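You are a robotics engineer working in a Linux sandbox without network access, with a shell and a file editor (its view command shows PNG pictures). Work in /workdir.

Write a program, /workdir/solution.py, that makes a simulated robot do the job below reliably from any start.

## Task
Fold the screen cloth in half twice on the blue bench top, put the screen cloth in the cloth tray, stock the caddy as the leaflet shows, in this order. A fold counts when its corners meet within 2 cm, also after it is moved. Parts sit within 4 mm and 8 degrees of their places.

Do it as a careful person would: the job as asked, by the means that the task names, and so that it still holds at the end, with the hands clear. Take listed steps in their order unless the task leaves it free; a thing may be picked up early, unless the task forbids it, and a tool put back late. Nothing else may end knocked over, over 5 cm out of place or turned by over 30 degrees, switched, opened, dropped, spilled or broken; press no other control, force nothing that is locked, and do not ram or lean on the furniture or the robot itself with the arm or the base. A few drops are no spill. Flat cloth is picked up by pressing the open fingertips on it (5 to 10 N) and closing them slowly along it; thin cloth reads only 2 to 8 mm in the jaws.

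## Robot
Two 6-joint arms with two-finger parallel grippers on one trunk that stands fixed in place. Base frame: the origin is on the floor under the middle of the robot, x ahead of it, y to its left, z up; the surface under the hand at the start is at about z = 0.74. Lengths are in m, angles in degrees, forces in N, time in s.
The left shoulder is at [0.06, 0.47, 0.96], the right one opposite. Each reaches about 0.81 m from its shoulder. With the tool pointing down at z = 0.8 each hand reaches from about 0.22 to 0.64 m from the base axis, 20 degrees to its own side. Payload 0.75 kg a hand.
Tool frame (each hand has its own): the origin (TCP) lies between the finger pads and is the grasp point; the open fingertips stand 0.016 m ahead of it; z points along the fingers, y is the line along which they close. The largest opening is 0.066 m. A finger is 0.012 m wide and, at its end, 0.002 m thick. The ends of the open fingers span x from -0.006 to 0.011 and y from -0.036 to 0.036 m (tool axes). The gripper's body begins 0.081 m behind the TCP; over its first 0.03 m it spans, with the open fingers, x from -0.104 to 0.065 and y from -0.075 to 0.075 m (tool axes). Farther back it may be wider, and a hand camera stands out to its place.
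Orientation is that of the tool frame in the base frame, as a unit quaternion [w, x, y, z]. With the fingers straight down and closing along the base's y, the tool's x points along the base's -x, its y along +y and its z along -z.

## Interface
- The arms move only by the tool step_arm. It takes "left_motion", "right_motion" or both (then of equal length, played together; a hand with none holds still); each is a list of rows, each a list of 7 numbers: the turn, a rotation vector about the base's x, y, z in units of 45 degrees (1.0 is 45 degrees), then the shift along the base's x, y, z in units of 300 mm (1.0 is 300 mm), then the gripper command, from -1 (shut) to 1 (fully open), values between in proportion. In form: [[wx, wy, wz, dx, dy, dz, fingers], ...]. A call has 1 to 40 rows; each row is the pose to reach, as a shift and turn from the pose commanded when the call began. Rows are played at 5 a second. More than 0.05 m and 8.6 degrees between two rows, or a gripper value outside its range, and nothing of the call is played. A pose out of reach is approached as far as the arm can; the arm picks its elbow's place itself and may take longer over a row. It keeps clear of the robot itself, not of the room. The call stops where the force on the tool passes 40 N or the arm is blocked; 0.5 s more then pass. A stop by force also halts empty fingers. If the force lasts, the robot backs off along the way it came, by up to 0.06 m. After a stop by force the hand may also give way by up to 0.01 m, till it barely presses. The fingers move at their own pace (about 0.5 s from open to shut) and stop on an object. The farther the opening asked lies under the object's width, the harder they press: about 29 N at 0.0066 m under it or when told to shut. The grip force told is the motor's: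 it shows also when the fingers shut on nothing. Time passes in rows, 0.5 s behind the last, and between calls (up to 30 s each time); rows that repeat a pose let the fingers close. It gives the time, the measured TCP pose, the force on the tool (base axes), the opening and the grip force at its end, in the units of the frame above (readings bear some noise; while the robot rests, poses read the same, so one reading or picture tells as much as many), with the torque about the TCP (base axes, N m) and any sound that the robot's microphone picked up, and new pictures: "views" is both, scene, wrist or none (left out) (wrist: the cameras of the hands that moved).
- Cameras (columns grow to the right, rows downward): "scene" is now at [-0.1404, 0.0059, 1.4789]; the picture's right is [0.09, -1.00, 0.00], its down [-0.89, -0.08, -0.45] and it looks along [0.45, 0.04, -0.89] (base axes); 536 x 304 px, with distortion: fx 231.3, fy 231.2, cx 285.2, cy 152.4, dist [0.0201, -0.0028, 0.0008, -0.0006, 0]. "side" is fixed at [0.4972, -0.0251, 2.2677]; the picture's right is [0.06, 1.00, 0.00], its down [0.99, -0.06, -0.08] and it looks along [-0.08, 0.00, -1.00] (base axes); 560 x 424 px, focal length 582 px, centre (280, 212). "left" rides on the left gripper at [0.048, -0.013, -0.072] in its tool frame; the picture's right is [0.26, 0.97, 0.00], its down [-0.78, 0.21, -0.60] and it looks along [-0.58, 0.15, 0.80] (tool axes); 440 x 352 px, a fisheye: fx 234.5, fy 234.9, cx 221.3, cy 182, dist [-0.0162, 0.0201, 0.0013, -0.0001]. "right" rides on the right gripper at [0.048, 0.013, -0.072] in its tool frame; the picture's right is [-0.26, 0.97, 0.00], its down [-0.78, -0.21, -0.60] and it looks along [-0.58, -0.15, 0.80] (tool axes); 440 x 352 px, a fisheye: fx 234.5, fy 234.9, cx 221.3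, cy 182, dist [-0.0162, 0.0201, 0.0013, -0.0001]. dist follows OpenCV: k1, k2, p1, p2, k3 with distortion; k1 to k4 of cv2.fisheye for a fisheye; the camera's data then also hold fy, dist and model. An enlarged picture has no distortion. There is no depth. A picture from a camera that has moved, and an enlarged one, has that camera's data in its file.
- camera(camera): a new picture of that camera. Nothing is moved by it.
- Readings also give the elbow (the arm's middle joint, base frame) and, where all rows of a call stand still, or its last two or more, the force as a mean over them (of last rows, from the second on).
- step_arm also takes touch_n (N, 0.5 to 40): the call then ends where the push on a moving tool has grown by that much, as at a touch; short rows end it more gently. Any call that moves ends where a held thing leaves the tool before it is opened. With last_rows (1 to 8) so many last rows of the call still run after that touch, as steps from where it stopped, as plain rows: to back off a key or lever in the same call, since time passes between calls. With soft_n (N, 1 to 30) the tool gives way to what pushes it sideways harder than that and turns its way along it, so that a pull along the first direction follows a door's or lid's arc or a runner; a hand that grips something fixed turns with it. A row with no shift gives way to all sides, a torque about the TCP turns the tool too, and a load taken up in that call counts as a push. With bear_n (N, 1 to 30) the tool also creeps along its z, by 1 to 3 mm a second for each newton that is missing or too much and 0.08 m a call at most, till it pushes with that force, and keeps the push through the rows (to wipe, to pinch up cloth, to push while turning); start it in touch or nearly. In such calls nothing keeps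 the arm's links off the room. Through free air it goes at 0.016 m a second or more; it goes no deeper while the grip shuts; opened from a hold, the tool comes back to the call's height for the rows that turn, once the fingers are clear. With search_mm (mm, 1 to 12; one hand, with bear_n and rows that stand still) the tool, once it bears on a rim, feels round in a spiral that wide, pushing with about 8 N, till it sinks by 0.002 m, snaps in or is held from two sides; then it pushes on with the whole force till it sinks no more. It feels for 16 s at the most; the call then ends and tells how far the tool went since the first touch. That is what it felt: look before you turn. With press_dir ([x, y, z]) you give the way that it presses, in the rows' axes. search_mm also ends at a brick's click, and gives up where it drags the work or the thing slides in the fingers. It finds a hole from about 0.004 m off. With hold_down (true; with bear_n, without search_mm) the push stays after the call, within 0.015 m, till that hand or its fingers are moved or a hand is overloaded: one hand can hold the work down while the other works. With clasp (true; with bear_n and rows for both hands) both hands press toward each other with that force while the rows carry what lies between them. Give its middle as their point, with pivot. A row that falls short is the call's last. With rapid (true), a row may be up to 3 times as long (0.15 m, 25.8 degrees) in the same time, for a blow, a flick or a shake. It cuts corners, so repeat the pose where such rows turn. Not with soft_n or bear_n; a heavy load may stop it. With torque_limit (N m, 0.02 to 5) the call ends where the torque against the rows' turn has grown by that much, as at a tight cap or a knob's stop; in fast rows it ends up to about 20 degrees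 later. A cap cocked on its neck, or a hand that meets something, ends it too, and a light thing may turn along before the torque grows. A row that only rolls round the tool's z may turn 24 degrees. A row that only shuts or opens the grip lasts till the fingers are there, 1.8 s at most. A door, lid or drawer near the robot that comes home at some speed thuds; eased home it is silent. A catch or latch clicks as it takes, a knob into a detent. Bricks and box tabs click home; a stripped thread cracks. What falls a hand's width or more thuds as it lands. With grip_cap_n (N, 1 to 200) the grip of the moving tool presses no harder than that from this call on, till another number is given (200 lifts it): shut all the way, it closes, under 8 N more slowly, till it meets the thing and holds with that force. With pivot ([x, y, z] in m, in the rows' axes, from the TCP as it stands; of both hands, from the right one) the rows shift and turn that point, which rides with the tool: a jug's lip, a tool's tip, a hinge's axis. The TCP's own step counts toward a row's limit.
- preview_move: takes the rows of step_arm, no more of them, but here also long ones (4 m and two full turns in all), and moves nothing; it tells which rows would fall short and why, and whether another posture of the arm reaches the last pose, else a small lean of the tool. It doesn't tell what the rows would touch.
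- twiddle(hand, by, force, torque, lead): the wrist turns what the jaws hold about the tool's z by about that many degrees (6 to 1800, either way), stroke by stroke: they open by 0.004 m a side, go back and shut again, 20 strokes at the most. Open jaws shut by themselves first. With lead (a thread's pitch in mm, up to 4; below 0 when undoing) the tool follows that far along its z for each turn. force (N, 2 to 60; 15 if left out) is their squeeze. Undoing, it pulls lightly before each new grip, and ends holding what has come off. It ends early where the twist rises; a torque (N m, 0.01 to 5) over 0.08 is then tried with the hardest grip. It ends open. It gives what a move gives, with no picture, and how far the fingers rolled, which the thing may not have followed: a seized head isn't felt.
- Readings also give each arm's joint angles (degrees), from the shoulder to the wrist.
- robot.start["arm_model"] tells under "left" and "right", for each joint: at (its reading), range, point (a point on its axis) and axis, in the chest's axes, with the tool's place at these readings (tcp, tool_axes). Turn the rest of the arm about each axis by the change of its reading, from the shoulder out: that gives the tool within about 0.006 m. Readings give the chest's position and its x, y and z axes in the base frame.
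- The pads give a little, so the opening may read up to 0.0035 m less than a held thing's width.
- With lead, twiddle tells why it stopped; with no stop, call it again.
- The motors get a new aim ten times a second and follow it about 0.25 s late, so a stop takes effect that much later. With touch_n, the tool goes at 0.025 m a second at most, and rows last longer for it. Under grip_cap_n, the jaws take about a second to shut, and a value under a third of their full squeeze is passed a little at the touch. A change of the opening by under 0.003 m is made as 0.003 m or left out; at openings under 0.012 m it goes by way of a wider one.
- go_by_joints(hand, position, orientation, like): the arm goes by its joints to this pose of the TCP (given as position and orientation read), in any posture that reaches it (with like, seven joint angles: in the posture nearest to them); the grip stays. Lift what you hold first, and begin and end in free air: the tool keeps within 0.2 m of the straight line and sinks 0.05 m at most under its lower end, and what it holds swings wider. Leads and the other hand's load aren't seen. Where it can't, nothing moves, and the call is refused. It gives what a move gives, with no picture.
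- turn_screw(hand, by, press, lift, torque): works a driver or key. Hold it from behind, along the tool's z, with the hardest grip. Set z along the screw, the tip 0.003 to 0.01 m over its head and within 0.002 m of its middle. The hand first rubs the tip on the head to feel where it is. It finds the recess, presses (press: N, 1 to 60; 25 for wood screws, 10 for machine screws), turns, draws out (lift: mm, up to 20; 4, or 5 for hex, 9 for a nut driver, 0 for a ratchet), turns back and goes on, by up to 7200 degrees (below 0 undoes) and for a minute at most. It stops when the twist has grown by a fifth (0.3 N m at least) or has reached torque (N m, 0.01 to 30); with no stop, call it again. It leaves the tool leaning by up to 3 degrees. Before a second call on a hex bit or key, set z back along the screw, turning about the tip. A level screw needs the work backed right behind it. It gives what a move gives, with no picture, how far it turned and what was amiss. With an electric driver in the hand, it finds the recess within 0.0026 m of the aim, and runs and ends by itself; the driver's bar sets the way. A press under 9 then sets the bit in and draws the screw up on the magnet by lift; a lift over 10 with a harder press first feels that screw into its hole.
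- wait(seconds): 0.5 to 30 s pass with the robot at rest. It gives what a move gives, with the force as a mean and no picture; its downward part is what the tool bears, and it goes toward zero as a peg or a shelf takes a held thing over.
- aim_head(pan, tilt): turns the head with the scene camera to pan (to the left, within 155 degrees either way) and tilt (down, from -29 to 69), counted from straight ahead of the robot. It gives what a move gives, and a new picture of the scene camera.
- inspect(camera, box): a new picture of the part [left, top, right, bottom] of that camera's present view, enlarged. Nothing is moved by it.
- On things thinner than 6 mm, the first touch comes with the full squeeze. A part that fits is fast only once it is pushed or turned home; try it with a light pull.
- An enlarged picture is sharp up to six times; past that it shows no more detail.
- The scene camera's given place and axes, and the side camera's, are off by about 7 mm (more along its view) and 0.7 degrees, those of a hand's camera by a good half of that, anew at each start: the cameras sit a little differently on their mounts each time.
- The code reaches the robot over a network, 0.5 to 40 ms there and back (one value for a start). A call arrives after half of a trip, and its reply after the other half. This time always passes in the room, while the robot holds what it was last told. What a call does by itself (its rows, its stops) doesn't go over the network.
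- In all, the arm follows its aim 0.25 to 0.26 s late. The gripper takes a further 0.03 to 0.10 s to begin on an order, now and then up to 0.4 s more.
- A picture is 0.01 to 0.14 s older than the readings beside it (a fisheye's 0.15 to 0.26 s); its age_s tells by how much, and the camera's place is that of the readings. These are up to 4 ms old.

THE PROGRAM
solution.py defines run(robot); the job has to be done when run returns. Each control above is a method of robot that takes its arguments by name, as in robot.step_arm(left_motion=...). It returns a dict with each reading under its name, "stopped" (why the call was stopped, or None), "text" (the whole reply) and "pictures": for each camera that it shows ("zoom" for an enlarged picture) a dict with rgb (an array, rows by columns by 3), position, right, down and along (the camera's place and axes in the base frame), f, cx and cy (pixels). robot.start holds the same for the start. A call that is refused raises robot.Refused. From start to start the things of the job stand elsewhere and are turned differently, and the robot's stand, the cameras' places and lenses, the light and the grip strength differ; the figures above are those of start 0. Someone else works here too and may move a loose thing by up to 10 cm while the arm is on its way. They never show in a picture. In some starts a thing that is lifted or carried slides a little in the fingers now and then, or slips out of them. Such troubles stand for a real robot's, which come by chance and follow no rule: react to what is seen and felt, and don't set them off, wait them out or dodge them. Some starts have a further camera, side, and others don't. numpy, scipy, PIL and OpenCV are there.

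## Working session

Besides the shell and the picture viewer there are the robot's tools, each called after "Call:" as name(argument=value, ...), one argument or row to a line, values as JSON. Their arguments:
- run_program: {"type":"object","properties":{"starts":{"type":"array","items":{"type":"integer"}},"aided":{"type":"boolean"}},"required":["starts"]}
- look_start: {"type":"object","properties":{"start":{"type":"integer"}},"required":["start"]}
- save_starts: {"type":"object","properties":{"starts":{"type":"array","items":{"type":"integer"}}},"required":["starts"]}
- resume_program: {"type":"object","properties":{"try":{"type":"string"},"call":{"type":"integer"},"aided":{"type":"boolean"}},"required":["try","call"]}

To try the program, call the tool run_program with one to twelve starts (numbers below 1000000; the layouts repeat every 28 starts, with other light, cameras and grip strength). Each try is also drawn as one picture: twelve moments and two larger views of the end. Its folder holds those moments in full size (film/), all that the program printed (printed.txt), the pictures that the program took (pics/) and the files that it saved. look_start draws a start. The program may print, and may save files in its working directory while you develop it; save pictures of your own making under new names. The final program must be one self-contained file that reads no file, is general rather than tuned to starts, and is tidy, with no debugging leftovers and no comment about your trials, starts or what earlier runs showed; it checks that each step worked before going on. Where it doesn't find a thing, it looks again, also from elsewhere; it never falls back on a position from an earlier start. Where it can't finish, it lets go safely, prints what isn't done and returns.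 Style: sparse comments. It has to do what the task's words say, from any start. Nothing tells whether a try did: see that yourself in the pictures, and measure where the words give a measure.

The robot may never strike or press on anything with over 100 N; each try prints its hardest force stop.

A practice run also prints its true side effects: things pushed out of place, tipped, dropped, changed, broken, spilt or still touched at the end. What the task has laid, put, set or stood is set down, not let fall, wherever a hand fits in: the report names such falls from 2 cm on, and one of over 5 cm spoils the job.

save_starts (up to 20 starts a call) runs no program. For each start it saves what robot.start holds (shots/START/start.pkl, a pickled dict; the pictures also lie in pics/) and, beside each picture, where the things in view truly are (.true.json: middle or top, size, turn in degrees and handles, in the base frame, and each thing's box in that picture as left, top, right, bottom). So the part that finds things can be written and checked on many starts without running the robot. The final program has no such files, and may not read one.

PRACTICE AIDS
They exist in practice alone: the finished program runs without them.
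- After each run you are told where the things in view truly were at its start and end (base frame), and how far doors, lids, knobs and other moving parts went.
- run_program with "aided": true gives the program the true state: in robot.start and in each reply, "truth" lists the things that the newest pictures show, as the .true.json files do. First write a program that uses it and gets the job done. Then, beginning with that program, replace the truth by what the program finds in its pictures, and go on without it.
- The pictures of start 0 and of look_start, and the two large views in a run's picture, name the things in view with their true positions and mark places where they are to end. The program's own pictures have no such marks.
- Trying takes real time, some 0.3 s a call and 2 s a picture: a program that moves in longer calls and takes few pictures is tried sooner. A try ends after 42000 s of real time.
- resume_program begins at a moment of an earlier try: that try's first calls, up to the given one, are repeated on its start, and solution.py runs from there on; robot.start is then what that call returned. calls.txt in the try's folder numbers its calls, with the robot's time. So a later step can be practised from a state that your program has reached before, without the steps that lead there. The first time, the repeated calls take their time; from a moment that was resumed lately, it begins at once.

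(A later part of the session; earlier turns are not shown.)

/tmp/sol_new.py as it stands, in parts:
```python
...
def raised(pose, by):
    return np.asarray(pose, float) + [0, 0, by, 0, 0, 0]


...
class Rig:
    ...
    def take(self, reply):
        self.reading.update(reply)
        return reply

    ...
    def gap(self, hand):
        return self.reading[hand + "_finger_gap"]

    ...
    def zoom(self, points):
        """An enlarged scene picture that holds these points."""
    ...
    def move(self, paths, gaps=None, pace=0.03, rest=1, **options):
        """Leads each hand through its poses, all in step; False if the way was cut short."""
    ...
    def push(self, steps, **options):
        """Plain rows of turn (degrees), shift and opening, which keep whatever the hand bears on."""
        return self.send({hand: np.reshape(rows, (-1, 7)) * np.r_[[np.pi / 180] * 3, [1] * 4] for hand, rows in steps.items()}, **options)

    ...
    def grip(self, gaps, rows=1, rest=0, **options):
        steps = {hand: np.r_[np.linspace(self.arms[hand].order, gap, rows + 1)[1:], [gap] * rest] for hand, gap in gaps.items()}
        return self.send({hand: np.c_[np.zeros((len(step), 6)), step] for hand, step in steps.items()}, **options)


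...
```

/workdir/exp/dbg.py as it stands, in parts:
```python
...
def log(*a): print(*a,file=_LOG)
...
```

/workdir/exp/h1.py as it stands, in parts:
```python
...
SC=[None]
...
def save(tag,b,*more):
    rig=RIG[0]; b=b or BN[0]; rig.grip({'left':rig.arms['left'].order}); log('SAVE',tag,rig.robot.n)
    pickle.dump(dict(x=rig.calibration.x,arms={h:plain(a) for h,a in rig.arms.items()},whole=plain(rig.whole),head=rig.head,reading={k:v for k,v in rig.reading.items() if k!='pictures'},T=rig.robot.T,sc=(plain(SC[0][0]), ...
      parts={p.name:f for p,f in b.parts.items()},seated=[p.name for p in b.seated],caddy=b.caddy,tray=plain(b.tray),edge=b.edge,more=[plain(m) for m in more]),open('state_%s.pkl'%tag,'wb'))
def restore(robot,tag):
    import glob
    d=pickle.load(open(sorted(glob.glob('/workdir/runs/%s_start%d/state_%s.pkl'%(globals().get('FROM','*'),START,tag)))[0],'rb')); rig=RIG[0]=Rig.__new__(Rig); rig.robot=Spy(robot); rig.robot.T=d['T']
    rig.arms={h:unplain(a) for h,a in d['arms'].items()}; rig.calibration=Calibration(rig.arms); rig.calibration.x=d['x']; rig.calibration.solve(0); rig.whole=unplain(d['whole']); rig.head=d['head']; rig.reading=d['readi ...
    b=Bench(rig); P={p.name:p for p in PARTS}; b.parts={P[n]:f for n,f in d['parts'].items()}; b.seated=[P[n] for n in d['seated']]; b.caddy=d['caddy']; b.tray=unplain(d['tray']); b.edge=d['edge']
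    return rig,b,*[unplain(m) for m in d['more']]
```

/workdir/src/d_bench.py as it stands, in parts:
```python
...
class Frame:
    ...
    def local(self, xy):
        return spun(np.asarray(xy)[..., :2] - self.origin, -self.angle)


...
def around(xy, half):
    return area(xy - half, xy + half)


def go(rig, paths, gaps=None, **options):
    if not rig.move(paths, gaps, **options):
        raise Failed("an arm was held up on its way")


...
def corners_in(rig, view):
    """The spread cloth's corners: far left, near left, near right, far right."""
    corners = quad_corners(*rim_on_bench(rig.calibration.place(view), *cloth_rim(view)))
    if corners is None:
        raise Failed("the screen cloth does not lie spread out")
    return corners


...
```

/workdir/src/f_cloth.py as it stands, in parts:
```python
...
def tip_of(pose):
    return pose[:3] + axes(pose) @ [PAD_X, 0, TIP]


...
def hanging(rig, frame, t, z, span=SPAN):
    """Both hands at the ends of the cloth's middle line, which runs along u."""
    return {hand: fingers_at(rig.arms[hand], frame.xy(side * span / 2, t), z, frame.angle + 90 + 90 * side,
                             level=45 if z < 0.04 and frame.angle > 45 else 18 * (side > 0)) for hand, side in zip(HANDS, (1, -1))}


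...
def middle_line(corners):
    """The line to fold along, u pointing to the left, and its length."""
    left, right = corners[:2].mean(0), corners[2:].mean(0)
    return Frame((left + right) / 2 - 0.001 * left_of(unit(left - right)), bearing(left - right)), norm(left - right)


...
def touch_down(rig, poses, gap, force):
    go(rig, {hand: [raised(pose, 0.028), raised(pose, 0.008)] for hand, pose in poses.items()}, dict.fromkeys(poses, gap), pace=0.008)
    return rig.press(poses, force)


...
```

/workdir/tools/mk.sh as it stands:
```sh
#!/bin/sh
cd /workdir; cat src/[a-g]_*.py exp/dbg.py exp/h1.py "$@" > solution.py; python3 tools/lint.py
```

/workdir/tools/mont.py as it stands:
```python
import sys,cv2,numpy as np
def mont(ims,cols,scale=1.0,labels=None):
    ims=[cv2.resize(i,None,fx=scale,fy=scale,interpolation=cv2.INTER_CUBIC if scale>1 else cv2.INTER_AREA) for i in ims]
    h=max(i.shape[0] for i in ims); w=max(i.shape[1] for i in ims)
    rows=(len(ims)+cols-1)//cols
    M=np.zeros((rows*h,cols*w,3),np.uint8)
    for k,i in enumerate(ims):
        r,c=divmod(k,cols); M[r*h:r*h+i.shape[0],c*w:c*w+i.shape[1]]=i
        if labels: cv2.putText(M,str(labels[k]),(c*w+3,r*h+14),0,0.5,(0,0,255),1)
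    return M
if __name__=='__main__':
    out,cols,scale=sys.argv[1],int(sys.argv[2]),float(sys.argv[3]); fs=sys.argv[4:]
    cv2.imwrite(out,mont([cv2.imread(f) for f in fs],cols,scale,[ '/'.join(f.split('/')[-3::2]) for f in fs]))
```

View /tmp/m.png

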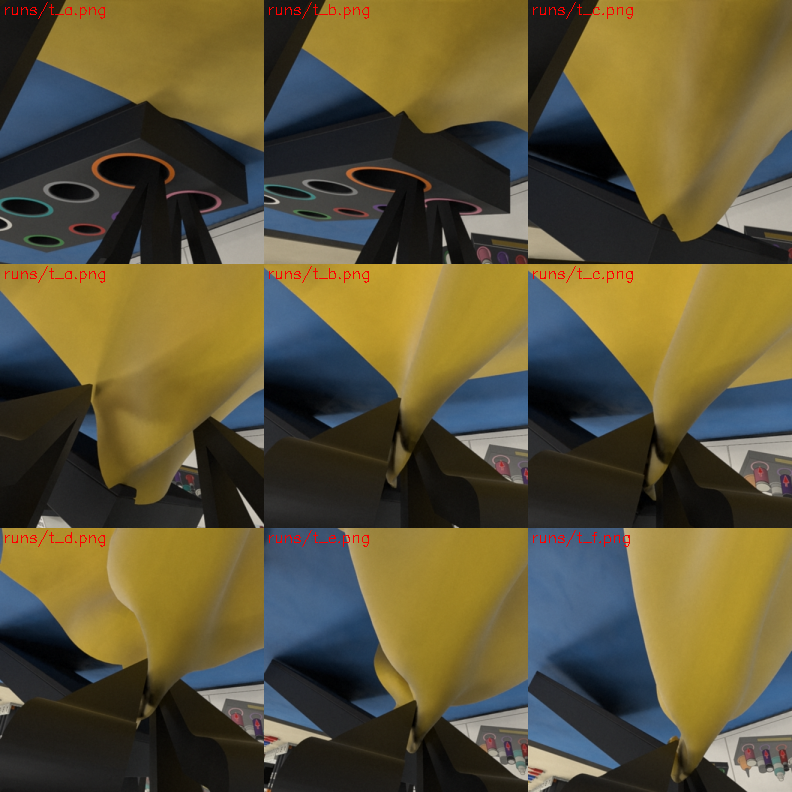

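```bash
cd /workdir && cat exp/e79.py; cat tools/cor.py; grep -l "C drawn" runs/2[4-9]*/log.txt runs/3*/log.txt | while read f; do echo "== $f"; grep -E "SAVE (tray|packet)|C (seen|drawn|pinched|tap)" $f | tail -9; done | tail -220
```

```text
FROM={476:'241',474:'241',358:'226',460:'226'}.get(START,'238')
def run(robot):
    overhang=restore(robot,'packet')[-1]
    rig,bench,frame=restore(robot,'tray')
    try: even_up(rig, frame, TRAY_FLOOR, np.array([0.074, 0.068]), 0.6 * overhang)
    except Failed as e: note("FAILED",e)
"""corrector table"""
import sys,re,glob,numpy as np
P=lambda l:np.array([[int(x) for x in p.split()] for p in re.findall(r'\(([^)]*)\)',l)])
B=lambda l:[np.array([float(x) for x in p.split()]) for p in re.findall(r'\[([^]]*)\]',l)]
for r in sys.argv[1:]:
  for d in sorted(glob.glob(f'/workdir/runs/{r}_*')):
    L=[l for l in open(d+'/log.txt') if l.startswith('C ')]
    for i,l in enumerate(L):
        if l.startswith('C pinched'):
            s=[x for x in L[:i] if x.startswith('C seen')][-1]; k=[x for x in L[i:i+4] if x.startswith('C slid')][-1]; dr=[x for x in L[i:] if x.startswith('C drawn')]; e=[x for x in L[i:] if x.startswith('C seen')]
            if not e: continue
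            rim=B(s)[0]; oh=float(s.split()[-2]); g=rim[0]-0.7*oh; b,n=B(k)[0][[0,-1]]; c3=P(k)[3]
            f=lambda l:'%s %s %s'%(tuple(P(l)[1].tolist()),tuple(P(l)[2].tolist()),re.search(r'max (\d+)',l)[1])
            print(r,d[-3:],'T' if c3[2] else 'B',f(s),'g',l.split()[-1],'c1',P(k)[1][0],'slid',(c3-P(s)[3])[:2],'rel %.0f abs %.0f'%(g+n-b-c3[0],g+n-c3[0]),'->',tuple(P(dr[0])[2].tolist()),'->',f(e[0]))
== runs/241_start474/log.txt
C seen #164 (7 5 1) (9 11 3) (-1 14 9) max 17 top 25 c3 (150 54 0) [156.3  66.6] [-3.5 -1.3] 0.0 5.1
SAVE packet 166
SAVE tray 192
C tap #202 (6 4 2) (4 16 2) (-12 21 7) max 25 top 22 c3 (87 45 4) 
C seen #206 (6 4 2) (4 16 2) (-12 21 7) max 25 top 22 c3 (87 45 4) [91.5 67.5] [-15.   -1.3] 0.0 15.5
C pinched #213 (4 5 2) (-15 11 9) (-24 15 26) max 38 top 43 c3 (78 49 4) 2.9
C drawn #228 (4 6 1) (2 19 0) (-7 18 11) max 22 top 25 c3 (81 48 4) [84.8 70.5] [-9.5 -3.5]
C tap #234 (5 5 1) (4 20 0) (-5 20 3) max 21 top 22 c3 (81 48 4) 
C seen #238 (5 5 1) (4 20 0) (-5 20 3) max 21 top 22 c3 (81 48 4) [84.5 71.5] [-5.5 -1.5] 0.0 6.5
== runs/241_start476/log.txt
C seen #123 (-4 13 2) (9 4 3) (1 3 10) max 15 top 21 c3 (147 66 0) [154.9  78.9] [-6.5 -7.3] 9.0 2.3
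SAVE packet 125
SAVE tray 150
C tap #160 (-1 10 1) (8 3 3) (-9 6 10) max 19 top 28 c3 (70 63 4) 
C seen #164 (-1 10 1) (8 3 3) (-9 6 10) max 19 top 28 c3 (70 63 4) [78.8 75.5] [-16.5  -4.3] 5.4 12.7
C pinched #172 (0 8 1) (-30 7 7) (-42 14 45) max 63 top 54 c3 (80 58 4) 2.8
C drawn #187 (0 9 1) (-10 3 3) (-19 16 37) max 45 top 46 c3 (81 57 4) [81.8 69.8] [2.5 0.5]
C tap #194 (0 8 0) (-10 3 3) (-20 15 37) max 45 top 46 c3 (81 57 4) 
C seen #198 (0 8 0) (-10 3 3) (-20 15 37) max 45 top 46 c3 (81 57 4) [82.3 68.8] [2.5 1.3] 5.4 8.9
== runs/245_start476/log.txt
C tap #9 (-1 10 1) (8 4 3) (-9 7 10) max 19 top 28 c3 (70 63 4) 
C seen #13 (-1 10 1) (8 4 3) (-9 7 10) max 19 top 28 c3 (70 63 4) [79. 76.] [-16.5  -4.3] 5.4 12.7
C pinched #20 (0 8 0) (-32 4 6) (-44 12 44) max 63 top 54 c3 (78 57 4) 3.1
C drawn #35 (0 9 0) (-15 9 3) (-14 9 45) max 48 top 51 c3 (84 55 4) [84.8 68.5] [-23. -10.]
C tap #40 (1 9 0) (-17 10 3) (4 13 29) max 34 top 41 c3 (90 54 4) 
C seen #44 (1 9 0) (-17 10 3) (4 13 29) max 34 top 41 c3 (90 54 4) [91.8 69.3] [ 0.  -3.5] 5.4 4.1
== runs/246_start466/log.txt
C tap #10 (1 9 1) (1 10 11) (-13 12 15) max 23 top 26 c3 (76 57 4) 
C seen #14 (1 9 1) (1 10 11) (-13 12 15) max 23 top 26 c3 (76 57 4) [78.  70.5] [-15.5  -1. ] 1.7 14.9
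C pinched #20 (1 9 1) (2 10 12) (-22 4 33) max 40 top 46 c3 (58 60 4) 2.2
C drawn #35 (1 9 1) (2 9 12) (-17 11 9) max 22 top 28 c3 (59 59 4) [62.5 72.3] [-18.5  -3.5]
C tap #40 (1 8 1) (1 10 12) (-10 13 9) max 19 top 26 c3 (64 60 4) 
C seen #44 (1 8 1) (1 10 12) (-10 13 9) max 19 top 26 c3 (64 60 4) [65.8 73.5] [-11.8  -1.3] 1.7 11.2
== runs/247_start358/log.txt
C tap #10 (1 10 1) (5 8 5) (-10 9 15) max 20 top 26 c3 (73 61 4) 
C seen #14 (1 10 1) (5 8 5) (-10 9 15) max 20 top 26 c3 (73 61 4) [78.8 74.3] [-15.   -2.3] 3.9 12.6
C pinched #21 (2 9 1) (6 6 4) (-25 8 25) max 37 top 44 c3 (61 63 4) 2.7
C drawn #36 (2 9 1) (6 6 5) (-10 8 9) max 17 top 25 c3 (61 63 4) [68.5 75.8] [-15.   -4.8]
C tap #42 (2 9 0) (6 6 5) (-11 8 4) max 17 top 25 c3 (62 63 4) 
C seen #46 (2 9 0) (6 6 5) (-11 8 4) max 17 top 25 c3 (62 63 4) [68.8 75.5] [-14.8  -3.8] 3.9 12.1
== runs/248_start459/log.txt
C tap #9 (1 7 2) (4 4 12) (-12 7 14) max 20 top 24 c3 (74 61 4) 
C seen #13 (1 7 2) (4 4 12) (-12 7 14) max 20 top 24 c3 (74 61 4) [77.5 72. ] [-15.3  -2.8] 2.0 14.1
C pinched #20 (4 5 1) (5 2 12) (-29 9 24) max 40 top 42 c3 (61 57 4) 2.3
C drawn #35 (4 6 1) (5 3 12) (-9 11 11) max 18 top 32 c3 (62 57 4) [67.3 74.5] [-13.   -5.5]
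C tap #40 (3 6 1) (6 3 9) (-2 13 10) max 17 top 26 c3 (79 62 4) 
C seen #44 (3 6 1) (6 3 9) (-2 13 10) max 17 top 26 c3 (79 62 4) [84.3 81. ] [-7.3 -4.3] 2.0 5.9
== runs/269_start466/log.txt
C tap #10 (1 9 1) (1 10 11) (-12 12 15) max 23 top 26 c3 (76 57 4) 
C seen #14 (1 9 1) (1 10 11) (-12 12 15) max 23 top 26 c3 (76 57 4) [78.3 70.5] [-15.3  -1.8] 1.7 14.5
C pinched #21 (2 8 1) (2 10 12) (-18 10 23) max 31 top 39 c3 (58 60 4) 2.2
C drawn #36 (3 9 1) (4 10 10) (-4 12 15) max 20 top 26 c3 (58 60 4) [62.5 75. ] [-9. -3.]
C tap #43 (2 9 1) (4 11 8) (-3 13 9) max 16 top 26 c3 (59 61 4) 
C seen #47 (2 9 1) (4 11 8) (-3 13 9) max 16 top 26 c3 (59 61 4) [62.8 76.5] [-5.8 -1.5] 1.7 5.8
== runs/270_start459/log.txt
C seen #13 (1 7 2) (4 3 12) (-12 7 14) max 20 top 24 c3 (74 61 4) [77.8 72. ] [-15.5  -3. ] 2.0 14.3
C pinched #20 (3 7 1) (4 4 12) (-24 8 22) max 34 top 39 c3 (59 61 4) 2.3
C drawn #35 (3 6 1) (5 3 12) (-12 4 7) max 18 top 26 c3 (59 62 4) [63.8 74.5] [ 2.5 -1.3]
C tap #40 (3 6 1) (5 3 11) (-8 0 9) max 15 top 26 c3 (59 62 4) 
C seen #44 (3 6 1) (5 3 11) (-8 0 9) max 15 top 26 c3 (59 62 4) [63.5 74.5] [-15.8  -9.3] 2.0 15.0
C pinched #51 (2 7 2) (-13 -4 9) (-26 0 25) max 37 top 45 c3 (51 64 4) 3.5
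C drawn #66 (3 7 2) (3 -7 3) (-1 3 7) max 14 top 27 c3 (55 64 4) [58.8 74.8] [-5.5 -5.5]
C tap #71 (3 7 1) (6 -9 4) (3 10 8) max 20 top 27 c3 (78 66 4) 
C seen #78 (3 7 1) (6 -9 4) (3 10 8) max 20 top 27 c3 (78 66 4) [83.8 81.8] [-3. -4.] 2.0 1.9
== runs/272_start476/log.txt
C tap #10 (-1 10 1) (8 4 3) (-9 6 10) max 18 top 28 c3 (70 63 4) 
C seen #14 (-1 10 1) (8 4 3) (-9 6 10) max 18 top 28 c3 (70 63 4) [79.  75.8] [-16.5  -3.5] 5.4 12.8
C pinched #21 (0 8 0) (-18 1 7) (-30 8 46) max 55 top 54 c3 (69 64 4) 3.1
C drawn #36 (0 9 1) (2 -10 3) (0 6 25) max 27 top 39 c3 (70 63 4) [71.5 75.3] [2.5 1.5]
C tap #43 (0 9 0) (4 -11 3) (3 4 20) max 23 top 38 c3 (70 63 4) 
C seen #47 (0 9 0) (4 -11 3) (3 4 20) max 23 top 38 c3 (70 63 4) [71.3 75. ] [ 0.8 -8. ] 5.4 5.4
== runs/278_start430/log.txt
C seen #127 (3 9 1) (10 2 15) (1 -7 17) max 23 top 29 c3 (145 65 0) [154.1  76.6] [ -9.5 -15.8] 4.0 12.7
SAVE packet 129
SAVE tray 155
C tap #163 (4 5 2) (7 0 15) (-6 -3 15) max 18 top 25 c3 (68 66 4) 
C seen #167 (4 5 2) (7 0 15) (-6 -3 15) max 18 top 25 c3 (68 66 4) [75. 73.] [-13.3 -10.5] 2.4 12.8
C pinched #174 (4 5 2) (8 0 13) (-11 -10 27) max 33 top 42 c3 (46 69 4) 2.4
C drawn #189 (4 5 2) (8 0 13) (-5 3 10) max 15 top 26 c3 (47 69 4) [55.5 76. ] [-10.5  -3.5]
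C tap #194 (4 4 2) (9 0 11) (3 -2 11) max 14 top 26 c3 (56 69 4) 
C seen #198 (4 4 2) (9 0 11) (3 -2 11) max 14 top 26 c3 (56 69 4) [64.3 76.3] [-10.5  -9.3] 2.4 9.8
== runs/278_start498/log.txt
C seen #136 (2 8 2) (8 -0 3) (-0 -2 15) max 17 top 19 c3 (146 60 0) [153.1  68.8] [ -6.3 -12.5] 5.0 8.0
SAVE packet 138
SAVE tray 163
C tap #172 (4 5 2) (8 -2 3) (-8 1 16) max 21 top 26 c3 (60 60 4) 
C seen #176 (4 5 2) (8 -2 3) (-8 1 16) max 21 top 26 c3 (60 60 4) [69.5 68.8] [-17.3  -5. ] 3.0 15.1
C pinched #184 (5 4 2) (9 -1 3) (-26 -5 50) max 59 top 55 c3 (50 61 4) 1.9
C drawn #199 (5 4 2) (9 -1 3) (0 1 17) max 17 top 24 c3 (50 61 4) [61.  70.5] [-10.5  -5.8]
C tap #206 (4 3 2) (8 -2 3) (1 -0 16) max 16 top 24 c3 (51 62 4) 
C seen #210 (4 3 2) (8 -2 3) (1 -0 16) max 16 top 24 c3 (51 62 4) [60.8 70.8] [-7.5 -5.5] 3.0 5.4
== runs/279_start523/log.txt
C seen #162 (4 6 1) (10 -1 6) (-6 0 16) max 19 top 26 c3 (68 66 4) [75.3 73.8] [-15.5  -8.3] 3.8 13.3
C pinched #169 (4 5 2) (11 -2 6) (-20 -7 30) max 40 top 45 c3 (53 69 4) 2.4
C drawn #184 (4 5 1) (11 -2 6) (-5 2 10) max 17 top 26 c3 (53 69 4) [61.8 76. ] [-13.5  -6.5]
C tap #190 (4 5 1) (10 -2 4) (2 -4 11) max 14 top 26 c3 (61 71 4) 
C seen #194 (4 5 1) (10 -2 4) (2 -4 11) max 14 top 26 c3 (61 71 4) [68.3 77.5] [-13.8 -10.8] 3.8 12.5
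C pinched #201 (4 4 1) (-9 -4 9) (-17 -3 37) max 42 top 52 c3 (52 71 4) 3.5
C drawn #216 (4 4 1) (-14 -1 3) (3 4 23) max 27 top 41 c3 (53 72 4) [55.3 79.3] [ -9.8 -16.5]
C tap #222 (4 3 1) (-12 -3 3) (27 12 2) max 42 top 28 c3 (54 73 4) 
C seen #226 (4 3 1) (-12 -3 3) (27 12 2) max 42 top 28 c3 (54 73 4) [76.  86.3] [-1.5 -3.5] 3.8 1.9
== runs/279_start527/log.txt
C seen #127 (4 8 2) (10 7 16) (-5 5 19) max 20 top 22 c3 (142 68 0) [151.   77.2] [-15.2  -3.8] 2.8 13.4
SAVE packet 129
SAVE tray 154
C tap #164 (3 6 2) (5 5 15) (-11 7 14) max 19 top 25 c3 (70 64 4) 
C seen #168 (3 6 2) (5 5 15) (-11 7 14) max 19 top 25 c3 (70 64 4) [75.8 74. ] [-15.8  -1.5] 1.7 15.0
C pinched #175 (3 6 1) (6 8 13) (-25 -10 46) max 55 top 51 c3 (57 67 4) 2.4
C drawn #190 (3 6 1) (6 8 13) (-4 6 20) max 21 top 26 c3 (58 67 4) [66.8 77.3] [-13.8  -2. ]
C tap #197 (3 6 1) (7 8 11) (1 7 14) max 16 top 26 c3 (58 67 4) 
C seen #201 (3 6 1) (7 8 11) (1 7 14) max 16 top 26 c3 (58 67 4) [67.5 77.3] [-7.3 -1.8] 1.7 6.9
== runs/279_start530/log.txt
C seen #114 (-14 17 0) (13 7 8) (3 4 15) max 29 top 28 c3 (145 61 0) [157.1  81. ] [ -9.  -15.3] 10.8 10.4
SAVE packet 116
SAVE tray 142
C tap #151 (-11 13 2) (8 3 12) (-8 5 13) max 24 top 34 c3 (66 65 4) 
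C seen #155 (-11 13 2) (8 3 12) (-8 5 13) max 24 top 34 c3 (66 65 4) [73. 79.] [-16.3  -9.5] 6.5 12.6
C pinched #161 (-18 4 9) (-6 -5 9) (-25 11 42) max 50 top 54 c3 (55 64 5) 3.7
C drawn #176 (-18 2 9) (3 1 14) (-18 8 29) max 35 top 35 c3 (57 70 5) [58.  72.5] [ 0.3 -2.5]
C tap #181 (-14 -0 4) (8 5 9) (-5 12 17) max 23 top 24 c3 (56 70 5) 
C seen #185 (-14 -0 4) (8 5 9) (-5 12 17) max 23 top 24 c3 (56 70 5) [62.  78.8] [-12.5  -0.8] 6.5 9.0
== runs/291_start506/log.txt
C seen #130 (-1 9 1) (-2 3 6) (-10 6 6) max 13 top 21 c3 (152 54 1) [150.5  64.7] [-8.  -3.5] 0.0 8.1
SAVE packet 132
SAVE tray 157
C tap #166 (2 5 1) (2 -1 8) (-13 6 6) max 17 top 26 c3 (80 66 4) 
C seen #170 (2 5 1) (2 -1 8) (-13 6 6) max 17 top 26 c3 (80 66 4) [81.3 73. ] [-12.8  -0.5] 0.0 13.5
C pinched #176 (2 4 2) (-26 -1 10) (-32 6 45) max 56 top 53 c3 (78 66 4) 3.0
C drawn #191 (2 4 2) (-5 -2 3) (-3 -1 17) max 17 top 32 c3 (80 66 4) [80.5 72.3] [-3.8 -5. ]
C tap #197 (3 4 2) (-5 -1 3) (9 -3 6) max 14 top 29 c3 (80 66 4) 
C seen #201 (3 4 2) (-5 -1 3) (9 -3 6) max 14 top 29 c3 (80 66 4) [86.5 72.8] [ 2.3 -7.3] 0.0 3.2
== runs/291_start524/log.txt
C seen #114 (4 6 1) (25 -2 4) (-17 7 17) max 45 top 40 c3 (149 61 0) [172.3  68.5] [-25.5 -10. ] 14.0 16.5
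C pinched #120 (4 5 1) (-2 -3 3) (-28 -15 42) max 56 top 47 c3 (147 61 0) 3.7
C drawn #135 (4 5 1) (16 12 6) (-23 13 28) max 45 top 30 c3 (147 61 0) [162.8  73. ] [-21.5  -5.8]
C tap #141 (4 6 2) (11 18 5) (-5 24 22) max 33 top 35 c3 (147 61 0) 
C seen #145 (4 6 2) (11 18 5) (-5 24 22) max 33 top 35 c3 (147 61 0) [168.3  81.3] [-12.5  -4. ] 14.0 2.9
SAVE packet 147
SAVE tray 171
C tap #180 (3 4 1) (32 14 1) (30 17 2) max 35 top 21 c3 (51 59 4) 
C seen #184 (3 4 1) (32 14 1) (30 17 2) max 35 top 21 c3 (51 59 4) [84.8 78. ] [-1.  0.] 8.4 7.0
== runs/291_start525/log.txt
C seen #153 (2 5 2) (6 2 10) (-1 -0 16) max 16 top 17 c3 (149 57 0) [155.6  66.2] [-7.2 -7. ] 2.8 5.7
SAVE packet 155
SAVE tray 181
C tap #190 (3 3 2) (4 2 10) (-11 5 16) max 20 top 22 c3 (73 69 4) 
C seen #194 (3 3 2) (4 2 10) (-11 5 16) max 20 top 22 c3 (73 69 4) [78.5 73.5] [-16.3  -1.8] 1.7 15.4
C pinched #201 (4 1 2) (5 1 9) (-24 5 22) max 35 top 39 c3 (56 70 4) 2.3
C drawn #216 (4 1 2) (4 1 10) (-9 1 6) max 14 top 25 c3 (56 70 4) [63.8 75. ] [ 1.3 -2. ]
C tap #221 (4 2 2) (4 2 10) (-8 2 7) max 13 top 24 c3 (55 69 4) 
C seen #225 (4 2 2) (4 2 10) (-8 2 7) max 13 top 24 c3 (55 69 4) [61.5 75. ] [-12.   -4.3] 1.7 10.9
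== runs/292_start537/log.txt
C seen #132 (0 12 1) (4 8 10) (-2 3 15) max 17 top 27 c3 (149 65 0) [153.1  79.8] [ -6.  -12.5] 1.8 8.9
SAVE packet 134
SAVE tray 159
C tap #169 (3 9 1) (6 4 10) (-11 7 15) max 20 top 24 c3 (75 64 4) 
C seen #173 (3 9 1) (6 4 10) (-11 7 15) max 20 top 24 c3 (75 64 4) [81.5 76. ] [-17.   -5.8] 1.1 16.3
C pinched #180 (3 8 1) (5 3 11) (-31 -4 50) max 61 top 55 c3 (71 66 4) 2.2
C drawn #195 (3 8 1) (5 3 11) (-8 5 19) max 21 top 24 c3 (71 66 4) [76.5 77.8] [-14.3  -6.5]
C tap #201 (3 7 1) (5 3 10) (-4 6 14) max 16 top 23 c3 (71 66 4) 
C seen #205 (3 7 1) (5 3 10) (-4 6 14) max 16 top 23 c3 (71 66 4) [76.8 77.5] [-9.8 -4.8] 1.1 9.0
== runs/311_start524/log.txt
C seen #110 (4 7 1) (9 1 9) (1 -1 15) max 16 top 20 c3 (146 67 0) [154.  75.] [-8.  -9.5] 1.5 8.3
SAVE packet 112
SAVE tray 137
C tap #145 (4 4 2) (6 -1 9) (-14 6 15) max 22 top 23 c3 (76 63 4) 
C seen #149 (4 4 2) (6 -1 9) (-14 6 15) max 22 top 23 c3 (76 63 4) [81.3 70.8] [-20.5  -1.3] 0.9 20.2
C pinched #156 (3 4 2) (7 -1 8) (-35 -3 47) max 59 top 52 c3 (70 65 4) 2.3
C drawn #171 (3 4 2) (7 -1 8) (-9 2 19) max 21 top 24 c3 (70 65 4) [76.3 72.5] [-17.8  -4.5]
C tap #176 (3 4 2) (7 -1 8) (-4 3 15) max 16 top 24 c3 (70 65 4) 
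C seen #180 (3 4 2) (7 -1 8) (-4 3 15) max 16 top 24 c3 (70 65 4) [76.  72.5] [-11.3  -4. ] 0.9 10.7
```

```bash
cd /workdir && for r in 110 111 112; do echo "=== $r"; tail -32 runs/${r}_start221/solution.py | grep -v "^    return rig" | tail -26; cat runs/${r}_start221/log.txt | cut -c1-220| tail -22; tail -2 runs/${r}_start221/calls.txt; done
```

```text
=== 110
    if o[0]=='Part': return [p for p in PARTS if p.name==o[1]][0]
    if o[0]=='raw': return o[1]
    x=globals()[o[0]].__new__(globals()[o[0]]); x.__dict__.update(o[1]); return x
def save(tag,b,*more):
    rig=RIG[0]; b=b or BN[0]; rig.grip({'left':rig.arms['left'].order}); log('SAVE',tag,rig.robot.n)
    pickle.dump(dict(x=rig.calibration.x,arms={h:plain(a) for h,a in rig.arms.items()},whole=plain(rig.whole),head=rig.head,reading={k:v for k,v in rig.reading.items() if k!='pictures'},T=rig.robot.T,sc=(plain(SC[0][0]),SC[0][1]),
      parts={p.name:f for p,f in b.parts.items()},seated=[p.name for p in b.seated],caddy=b.caddy,tray=plain(b.tray),edge=b.edge,more=[plain(m) for m in more]),open('state_%s.pkl'%tag,'wb'))
def restore(robot,tag):
    import glob
    d=pickle.load(open(sorted(glob.glob('/workdir/runs/%s_start%d/state_%s.pkl'%(globals().get('FROM','*'),START,tag)))[0],'rb')); rig=RIG[0]=Rig.__new__(Rig); rig.robot=Spy(robot); rig.robot.T=d['T']
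    rig.arms={h:unplain(a) for h,a in d['arms'].items()}; rig.calibration=Calibration(rig.arms); rig.calibration.x=d['x']; rig.calibration.solve(0); rig.whole=unplain(d['whole']); rig.head=d['head']; rig.reading=d['reading']; SC[0]=unplain(d['sc'][0]),d['sc'][1]
    b=Bench(rig); P={p.name:p for p in PARTS}; b.parts={P[n]:f for n,f in d['parts'].items()}; b.seated=[P[n] for n in d['seated']]; b.caddy=d['caddy']; b.tray=unplain(d['tray']); b.edge=d['edge']
def run(robot):
    rb=Spy(robot); z=[0]
    def rep(tag,r):
        log(tag,np.round(np.array(r['right_position'])*1000,1),r['right_force'],np.round(np.array(r['left_position'])*1000,1),r['left_force'],r['right_finger_gap'],r.get('stopped'))
    def pic(tag):
        r=rb.camera(camera='right'); r=rb.inspect(camera='right',box=[150,120,440,352]); cv2.imwrite('t_%s.png'%tag,np.asarray(r['pictures']['zoom']['rgb'])[...,::-1].astype(np.uint8))
    def mv(rows): return rb.step_arm(right_motion=[[*(np.array(r[:3])/45),*(np.array(r[3:])/300),-1] for r in rows])
    rep('s',robot.start)
    for k in range(4): rep('wait',rb.wait(seconds=8))
    pic('a')
    for k in range(3): rep('yaw',mv([[0,0,a,0,0,0] for a in (4,8,4,0,-4,-8,-4,0)*2]))
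    pic('b')
    for k in range(3): rep('lift',mv([[0,0,0,0,0,d] for d in (3,6,9,9,9)]))
    pic('c')
s [ 502.3 -177.   780.6] [16.4, 17.3, -10.6] [436.  127.5 759. ] [-3.6, 1.5, 18.1] 0.023 None
wait [ 502.8 -178.8  781.8] [11.5, 12.4, -10.5] [436.  127.4 759. ] [-2.9, 2.1, 19.4] 0.023 None
wait [ 503.2 -179.2  783. ] [6.6, 10.9, -9.8] [436.  127.4 759. ] [-2.7, 1.3, 18.1] 0.023 None
wait [ 503.6 -179.6  784.3] [5.6, 9.3, -9.5] [436.  127.4 759. ] [-2.5, 2.5, 18.2] 0.023 None
wait [ 503.9 -179.7  785.5] [3.2, 7.1, -8.4] [436.  127.4 759. ] [-2.8, 3.1, 18.7] 0.023 None
yaw [ 504.6 -183.9  785.3] [-4.1, 2.9, -8.8] [436.1 127.4 759. ] [-2.7, 1.8, 19.0] 0.023 None
yaw [ 505.4 -184.6  785.3] [12.2, 10.4, -7.4] [436.1 127.4 759. ] [-2.7, 2.3, 17.3] 0.0231 None
yaw [ 506.9 -184.6  786.7] [6.3, 7.6, -7.5] [436.1 127.4 759. ] [-2.2, 2.2, 18.3] 0.023 None
lift [ 502.9 -184.6  786.9] [-2.3, 2.3, -12.4] [436.1 127.4 759. ] [-2.3, 3.4, 19.2] 0.023 None
lift [ 500.9 -184.9  789.6] [-1.7, 3.8, -15.2] [436.1 127.4 759. ] [-2.8, 1.5, 18.3] 0.023 None
lift [ 500.5 -185.4  796.1] [-1.2, 2.7, -15.6] [436.1 127.4 759. ] [-2.2, 1.8, 18.4] 0.023 None
59 126.0 s camera
60 126.0 s inspect
=== 111
    return ('raw',o)
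def unplain(o):
    if o[0]=='Part': return [p for p in PARTS if p.name==o[1]][0]
    if o[0]=='raw': return o[1]
    x=globals()[o[0]].__new__(globals()[o[0]]); x.__dict__.update(o[1]); return x
def save(tag,b,*more):
    rig=RIG[0]; b=b or BN[0]; rig.grip({'left':rig.arms['left'].order}); log('SAVE',tag,rig.robot.n)
    pickle.dump(dict(x=rig.calibration.x,arms={h:plain(a) for h,a in rig.arms.items()},whole=plain(rig.whole),head=rig.head,reading={k:v for k,v in rig.reading.items() if k!='pictures'},T=rig.robot.T,sc=(plain(SC[0][0]),SC[0][1]),
      parts={p.name:f for p,f in b.parts.items()},seated=[p.name for p in b.seated],caddy=b.caddy,tray=plain(b.tray),edge=b.edge,more=[plain(m) for m in more]),open('state_%s.pkl'%tag,'wb'))
def restore(robot,tag):
    import glob
    d=pickle.load(open(sorted(glob.glob('/workdir/runs/%s_start%d/state_%s.pkl'%(globals().get('FROM','*'),START,tag)))[0],'rb')); rig=RIG[0]=Rig.__new__(Rig); rig.robot=Spy(robot); rig.robot.T=d['T']
    rig.arms={h:unplain(a) for h,a in d['arms'].items()}; rig.calibration=Calibration(rig.arms); rig.calibration.x=d['x']; rig.calibration.solve(0); rig.whole=unplain(d['whole']); rig.head=d['head']; rig.reading=d['reading']; SC[0]=unplain(d['sc'][0]),d['sc'][1]
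    b=Bench(rig); P={p.name:p for p in PARTS}; b.parts={P[n]:f for n,f in d['parts'].items()}; b.seated=[P[n] for n in d['seated']]; b.caddy=d['caddy']; b.tray=unplain(d['tray']); b.edge=d['edge']
def run(robot):
    rb=Spy(robot); z=[0]
    def rep(tag,r):
        rb.camera(camera='scene'); T=rb.T; c=np.array(T['screen cloth']['own_corners'])*1000
        log(tag,np.round(np.array(r['right_position'])*1000,1),r['right_force'],r['left_force'],'cloth',c[0,1].round(),c[1,:2].round(),'caddy',np.round(np.array(T['cleaning caddy']['centre'])*1000),r.get('stopped'))
    def mv(rows): return rb.step_arm(right_motion=[[*(np.array(r[:3])/45),*(np.array(r[3:])/300),-1] for r in rows])
    rep('s',robot.start)
    g=2*0.04/0.066-1
    for k in range(3): rep('pin',rb.step_arm(left_motion=[[0,0,0,0,0,-d/300,g] for d in (2,4,4)]))
    for k in range(3):
        rep('pull',mv([[0,0,0,0,-d,0] for d in (2,4,4)]))
        rep('yaw',mv([[0,0,a,0,0,0] for a in (4,8,4,0,-4,-8,-4,0)*2]))
s [ 502.3 -177.   780.6] [16.4, 17.3, -10.6] [-3.6, 1.5, 18.1] cloth 171.0 [ 285. -127.] caddy [ 477. -262.  760.] None
pin [ 502.5 -177.6  780.9] [16.7, 18.1, -9.2] [-5.8, 5.0, 23.4] cloth 170.0 [ 286. -128.] caddy [ 477. -262.  760.] None
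pin [ 502.5 -178.8  780.6] [14.8, 15.5, -10.7] [-9.9, 9.5, 26.7] cloth 170.0 [ 286. -127.] caddy [ 476. -263.  760.] None
pin [ 503.1 -179.6  781.1] [10.1, 11.6, -10.8] [-11.2, 10.7, 31.2] cloth 170.0 [ 286. -128.] caddy [ 477. -264.  760.] None
pull [ 502.  -182.1  780.3] [17.7, 17.9, -10.5] [-10.3, 10.3, 32.4] cloth 169.0 [ 288. -128.] caddy [ 476. -267.  760.] None
yaw [ 504.7 -189.4  780.6] [3.0, 5.7, -9.2] [-10.0, 9.5, 31.0] cloth 166.0 [ 298. -131.] caddy [ 475. -271.  760.] None
pull [ 503.4 -189.4  779.9] [15.8, 15.8, -11.0] [-9.9, 9.2, 31.4] cloth 166.0 [ 298. -131.] caddy [ 474. -271.  759.] None
yaw [ 503.5 -191.9  779.1] [13.2, 13.0, -11.0] [-8.8, 9.1, 31.6] cloth 165.0 [ 300. -132.] caddy [ 473. -273.  759.] None
pull [ 501.8 -192.3  778.7] [15.4, 15.8, -9.9] [-8.5, 7.6, 32.5] cloth 165.0 [ 300. -132.] caddy [ 472. -273.  759.] None
yaw [ 503.2 -195.4  779.1] [8.9, 10.0, -11.9] [-8.4, 7.0, 30.9] cloth 164.0 [ 302. -133.] caddy [ 472. -276.  759.] None
62 94.4 s step_arm
63 94.4 s camera
=== 112
    b=Bench(rig); P={p.name:p for p in PARTS}; b.parts={P[n]:f for n,f in d['parts'].items()}; b.seated=[P[n] for n in d['seated']]; b.caddy=d['caddy']; b.tray=unplain(d['tray']); b.edge=d['edge']
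def slide_caddy(rig, bench, needed, pin):
    arm=rig.arms['right']; scene=see_cloth(rig); line,length=middle_line(corners_in(rig,scene))
    web = min(bench.caddy[:2] + spun([[-0.088, -0.002], [0.087, -0.002]], bench.caddy[2]), key=lambda xy: norm(needed[:, :2] - xy).min())
    heading = min(bench.caddy[2] + np.array([0, 180]), key=lambda heading: abs(wrap(heading - arm.outward(web))))
    start=fingers_at(arm, web, CADDY_TOP - BENCH - 0.011, heading)
    travel(rig, start, TRAVEL, {"right": 0.06})
    rig.move({"right": [raised(start, 0.025), start]}, pace=0.01)
    rig.grip({"right": 0.0}, rows=3, rest=2, grip_cap_n=200)
    pose=hanging(rig, line, 0, 0.001, length - 0.036)['left']
    go(rig, {"left": raised(pose, 0.12)}, {"left": 0.04})
    touch_down(rig, {"left": pose}, 0.04, 8)
    for rows in (6,2,1):
        if rig.grip({'left': 0.0}, rows=rows, rest=2, grip_cap_n=200): break
    save('hook',bench,line,length)
    def rep(tag):
        rig.zoom(around(line.origin,0.25)); T=rig.robot.T; c=np.array(T['screen cloth']['own_corners'])*1000
        log(tag,rig.robot.n,(line.local(tip_of(rig.pose('left')))*1000).round(),rig.gap('left'),rig.reading['left_force'],rig.reading['right_force'],'cloth',c[:,:2].round().ravel(),'caddy',np.round(np.array(T['cleaning caddy']['centre'])*1000))
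    rep('pinched')
    for d in (0.015,0.03,0.045,0.06,0.075):
        ok=rig.move({'left':hanging(rig,line,0,0.012,length-0.036+2*d)['left']},pace=0.012); rep('pull %s'%ok)
    raise SystemExit
_r2=run
def run(robot):
    try: _r2(robot)
    except SystemExit: pass
N tray #27 [1. 0.] 0.23600000000000007
N parts #31 caddy 0.19 [0. 1.] 0.76/2 0.72/1 0.78/3 0.86/2 0.77/1 0.72/4 0.84/2 0.71/1
SAVE hook 46
pinched 47 [127.   1.] 0.0022 [-3.6, 2.6, 12.6] [-4.1, -2.7, 2.6] cloth [ 304.  177.  286. -122.  585. -121.  563.  176.] caddy [ 482. -249.  754.]
pull True 49 [141.   1.] 0.0022 [12.8, -12.4, -6.4] [-3.5, -2.4, 3.9] cloth [ 305.  183.  290. -113.  582. -115.  564.  177.] caddy [ 482. -249.  754.]
pull True 51 [149.   2.] 0.0022 [13.7, -17.4, -5.0] [-2.7, -1.6, 4.1] cloth [ 304.  188.  296. -108.  580. -112.  559.  181.] caddy [ 482. -249.  754.]
pull True 53 [157.   3.] 0.0022 [13.8, -23.1, -5.1] [-2.7, 0.3, 3.3] cloth [ 303.  192.  304. -104.  577. -106.  553.  186.] caddy [ 480. -246.  754.]
MOVED call 54 cleaning caddy [0.48, -0.246, 0.754] [0.476, -0.239, 0.754]
pull True 55 [167.   4.] 0.0022 [12.8, -26.3, -6.3] [6.1, 11.8, 4.4] cloth [303. 200. 309. -97. 573. -98. 551. 194.] caddy [ 476. -239.  754.]
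MOVED call 56 cleaning caddy [0.476, -0.239, 0.754] [0.471, -0.23, 0.754]
pull True 57 [180.   5.] 0.0022 [10.1, -28.0, -6.5] [-0.9, 12.2, 2.6] cloth [302. 211. 311. -86. 569. -88. 547. 205.] caddy [ 471. -230.  754.]
56 82.3 s step_arm
57 82.3 s inspect
```

```bash
cd /workdir && cat > exp/e92.py <<'E'
FROM='243'
def run(robot):
    rig,bench,start,corner=restore(robot,'hook'); L=rig.arms['left']
    line,length=middle_line(corners_in(rig,SC[0][0]))
    pose=hanging(rig, line, 0, 0.001, length - 0.036)['left']
    go(rig, {"left": [raised(rig.pose('left'),0.06),raised(pose, 0.12)]}, {"left": 0.04})
    touch_down(rig, {"left": pose}, 0.04, 8)
    for rows in (6,2,1):
        if rig.grip({'left': 0.0}, rows=rows, rest=2, grip_cap_n=200): break
    def rep(tag):
        rig.zoom(around(line.origin,0.25)); T=rig.robot.T; c=np.array(T['screen cloth']['own_corners'])*1000
        log(tag,rig.robot.n,(line.local(tip_of(rig.pose('left')))*1000).round(1),(line.local(tip_of(rig.pose('right')))*1000).round(1),rig.gap('left'),rig.reading['left_force'],rig.reading['right_force'],'cloth',c[:,:2].round().ravel(),'caddy',np.round(np.array(T['cleaning caddy']['centre'])*1000))
    rep('pinched')
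    rig.move({'left':hanging(rig,line,0,0.012,length-0.036+0.01)['left']},pace=0.012)
    save('pull',bench,line,length)
    u=np.r_[line.u,0]
    for k in range(4):
        rig.push({'left':[[0,0,0,*(u*d),0] for d in (0.005,0.01,0.015,0.02,0.02)],'right':[[0,0,0,*(-u*d),0] for d in (0.005,0.01,0.015,0.02,0.02)]}); rep('pull')
    for k in range(8):
        rig.take(rig.robot.wait(seconds=30)); rep('wait')
        if rig.gap('left')<0.001 or abs(rig.reading['left_force'][1])<8: break
E
sh tools/mk.sh exp/e92.py
```

```text
(no output)
```

Call:
resume_program(
  try="243_start473",
  call=41,
  aided=true,
)

```text
start 473: the program ran to its end; ended at 120 s after 19 calls; force stops 1, the hardest at 40 N; side effects: cs caddy is still touched; cs cloth is still touched; picture: runs/318_start473/film.png
truly, at the start (base frame, m): screen cloth middle [0.437, 0.023, 0.741], its own corners [[0.287, 0.172, 0.741], [0.287, -0.126, 0.741], [0.586, -0.121, 0.742], [0.584, 0.168, 0.741]], 99% lying open; blue bench top top [0.535, 0.025, 0.74], turned -90.0 degrees; cloth tray inside top [0.385, 0.36, 0.744], turned -90.0 degrees; cleaning caddy middle [0.483, -0.249, 0.754], turned 74.0 degrees; solvent bottle middle [0.263, -0.158, 0.793], turned -45.0 degrees; screen spray middle [0.26, -0.321, 0.794], turned 25.0 degrees; finger cot tube middle [0.355, -0.44, 0.775], turned -103.0 degrees; air blower middle [0.24, -0.394, 0.794], turned 101.0 degrees; swab tube middle [0.279, -0.258, 0.783], turned -22.0 degrees; lens brush middle [0.348, -0.358, 0.78], turned 124.0 degrees; inspection torch middle [0.37, -0.501, 0.782], turned 43.0 degrees; sticker tub middle [0.337, -0.151, 0.769], turned 112.0 degrees; leaflet middle [0.746, -0.27, 0.873],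 turned -92.0 degrees
truly, at the end (base frame, m): screen cloth middle [0.425, 0.061, 0.744], its own corners [[0.297, 0.206, 0.741], [0.308, -0.092, 0.741], [0.527, -0.098, 0.742], [0.555, 0.197, 0.741]], 83% lying open; blue bench top top [0.535, 0.025, 0.74], turned -90.0 degrees; cloth tray inside top [0.385, 0.36, 0.744], turned -90.0 degrees; cleaning caddy middle [0.468, -0.263, 0.754], turned 77.0 degrees; solvent bottle middle [0.263, -0.158, 0.793], turned -45.0 degrees; screen spray middle [0.26, -0.321, 0.794], turned 25.0 degrees; finger cot tube middle [0.355, -0.44, 0.775], turned -103.0 degrees; air blower middle [0.24, -0.394, 0.794], turned 101.0 degrees; swab tube middle [0.279, -0.258, 0.783], turned -22.0 degrees; lens brush middle [0.348, -0.358, 0.78], turned 124.0 degrees; inspection torch middle [0.37, -0.501, 0.782], turned 43.0 degrees; sticker tub middle [0.337, -0.151, 0.769], turned 112.0 degrees; cloth tray middle [0.385, 0.36, 0.752], turned -90.0 degrees; leaflet middle [0.746, -0.27, 0.873], turned -92.0 degrees; pack of surface wipes middle [0.805, 0.225, 0.766], turned -93.0 degrees
```

```bash
cd /workdir && cat runs/318*/log.txt
```

```text
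pinched 7 [129.4  -0.1] [-191.1  -72. ] 0.0025 [-6.8, 4.2, 9.0] [3.4, 3.6, 4.9] cloth [ 306.  177.  287. -122.  586. -121.  565.  176.] caddy [ 483. -249.  754.]
SAVE pull 9
pull 11 [147.4   2.2] [-193.1  -69.2] 0.0025 [13.2, -16.4, -5.3] [22.3, 23.6, -0.5] cloth [ 303.  187.  294. -110.  580. -113.  561.  179.] caddy [ 481. -251.  754.]
MOVED call 12 cleaning caddy [0.481, -0.251, 0.754] [0.474, -0.256, 0.754]
pull 13 [151.8   5.4] [-198.3  -61.3] 0.0025 [12.6, -26.1, -6.4] [18.9, 30.8, -0.5] cloth [ 303.  188.  297. -108.  569. -116.  551.  178.] caddy [ 474. -256.  754.]
STOP call 14 stopped in row 5 (right hand): the force on the tool passed its limit at 40 N (the readings are from after the stop); the commanded pose is now the measured one
pull 15 [147.7  11.3] [-196.8  -55.3] 0.0025 [-7.1, -0.1, -1.0] [-12.9, -5.1, -0.8] cloth [ 306.  190.  296. -108.  563. -116.  543.  178.] caddy [ 469. -254.  754.]
pull 17 [154.  15.] [-196.9  -52.5] 0.0025 [12.6, -26.2, -6.6] [18.3, 24.3, -1.5] cloth [ 302.  191.  297. -107.  560. -113.  541.  179.] caddy [ 467. -253.  754.]
MOVED call 18 cleaning caddy [0.467, -0.253, 0.754] [0.468, -0.263, 0.754]
wait 19 [174.7   8.9] [-207.6  -52.2] 0.0025 [1.6, -2.0, -2.6] [1.0, 9.1, 0.4] cloth [297. 206. 308. -92. 527. -98. 555. 197.] caddy [ 468. -263.  754.]
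```

```bash
cd /workdir; python3 tools/mont.py /tmp/m.png 2 1.3 runs/318_start473/s_007z.png runs/318_start473/s_013z.png runs/318_start473/s_017z.png runs/318_start473/s_019z.png; cat runs/318_start473/calls.txt | tail -20
```

```text
41 69.4 s step_arm
42 71.9 s step_arm
43 75.7 s step_arm
44 76.4 s step_arm
45 77.1 s step_arm
46 77.8 s step_arm
47 81.3 s step_arm
48 81.3 s inspect
49 82.7 s step_arm
50 83.4 s step_arm
51 84.9 s step_arm
52 84.9 s inspect
53 86.5 s step_arm
54 86.5 s inspect
55 87.8 s step_arm
56 87.8 s inspect
57 89.3 s step_arm
58 89.3 s inspect
59 119.9 s wait
60 119.9 s inspect
```

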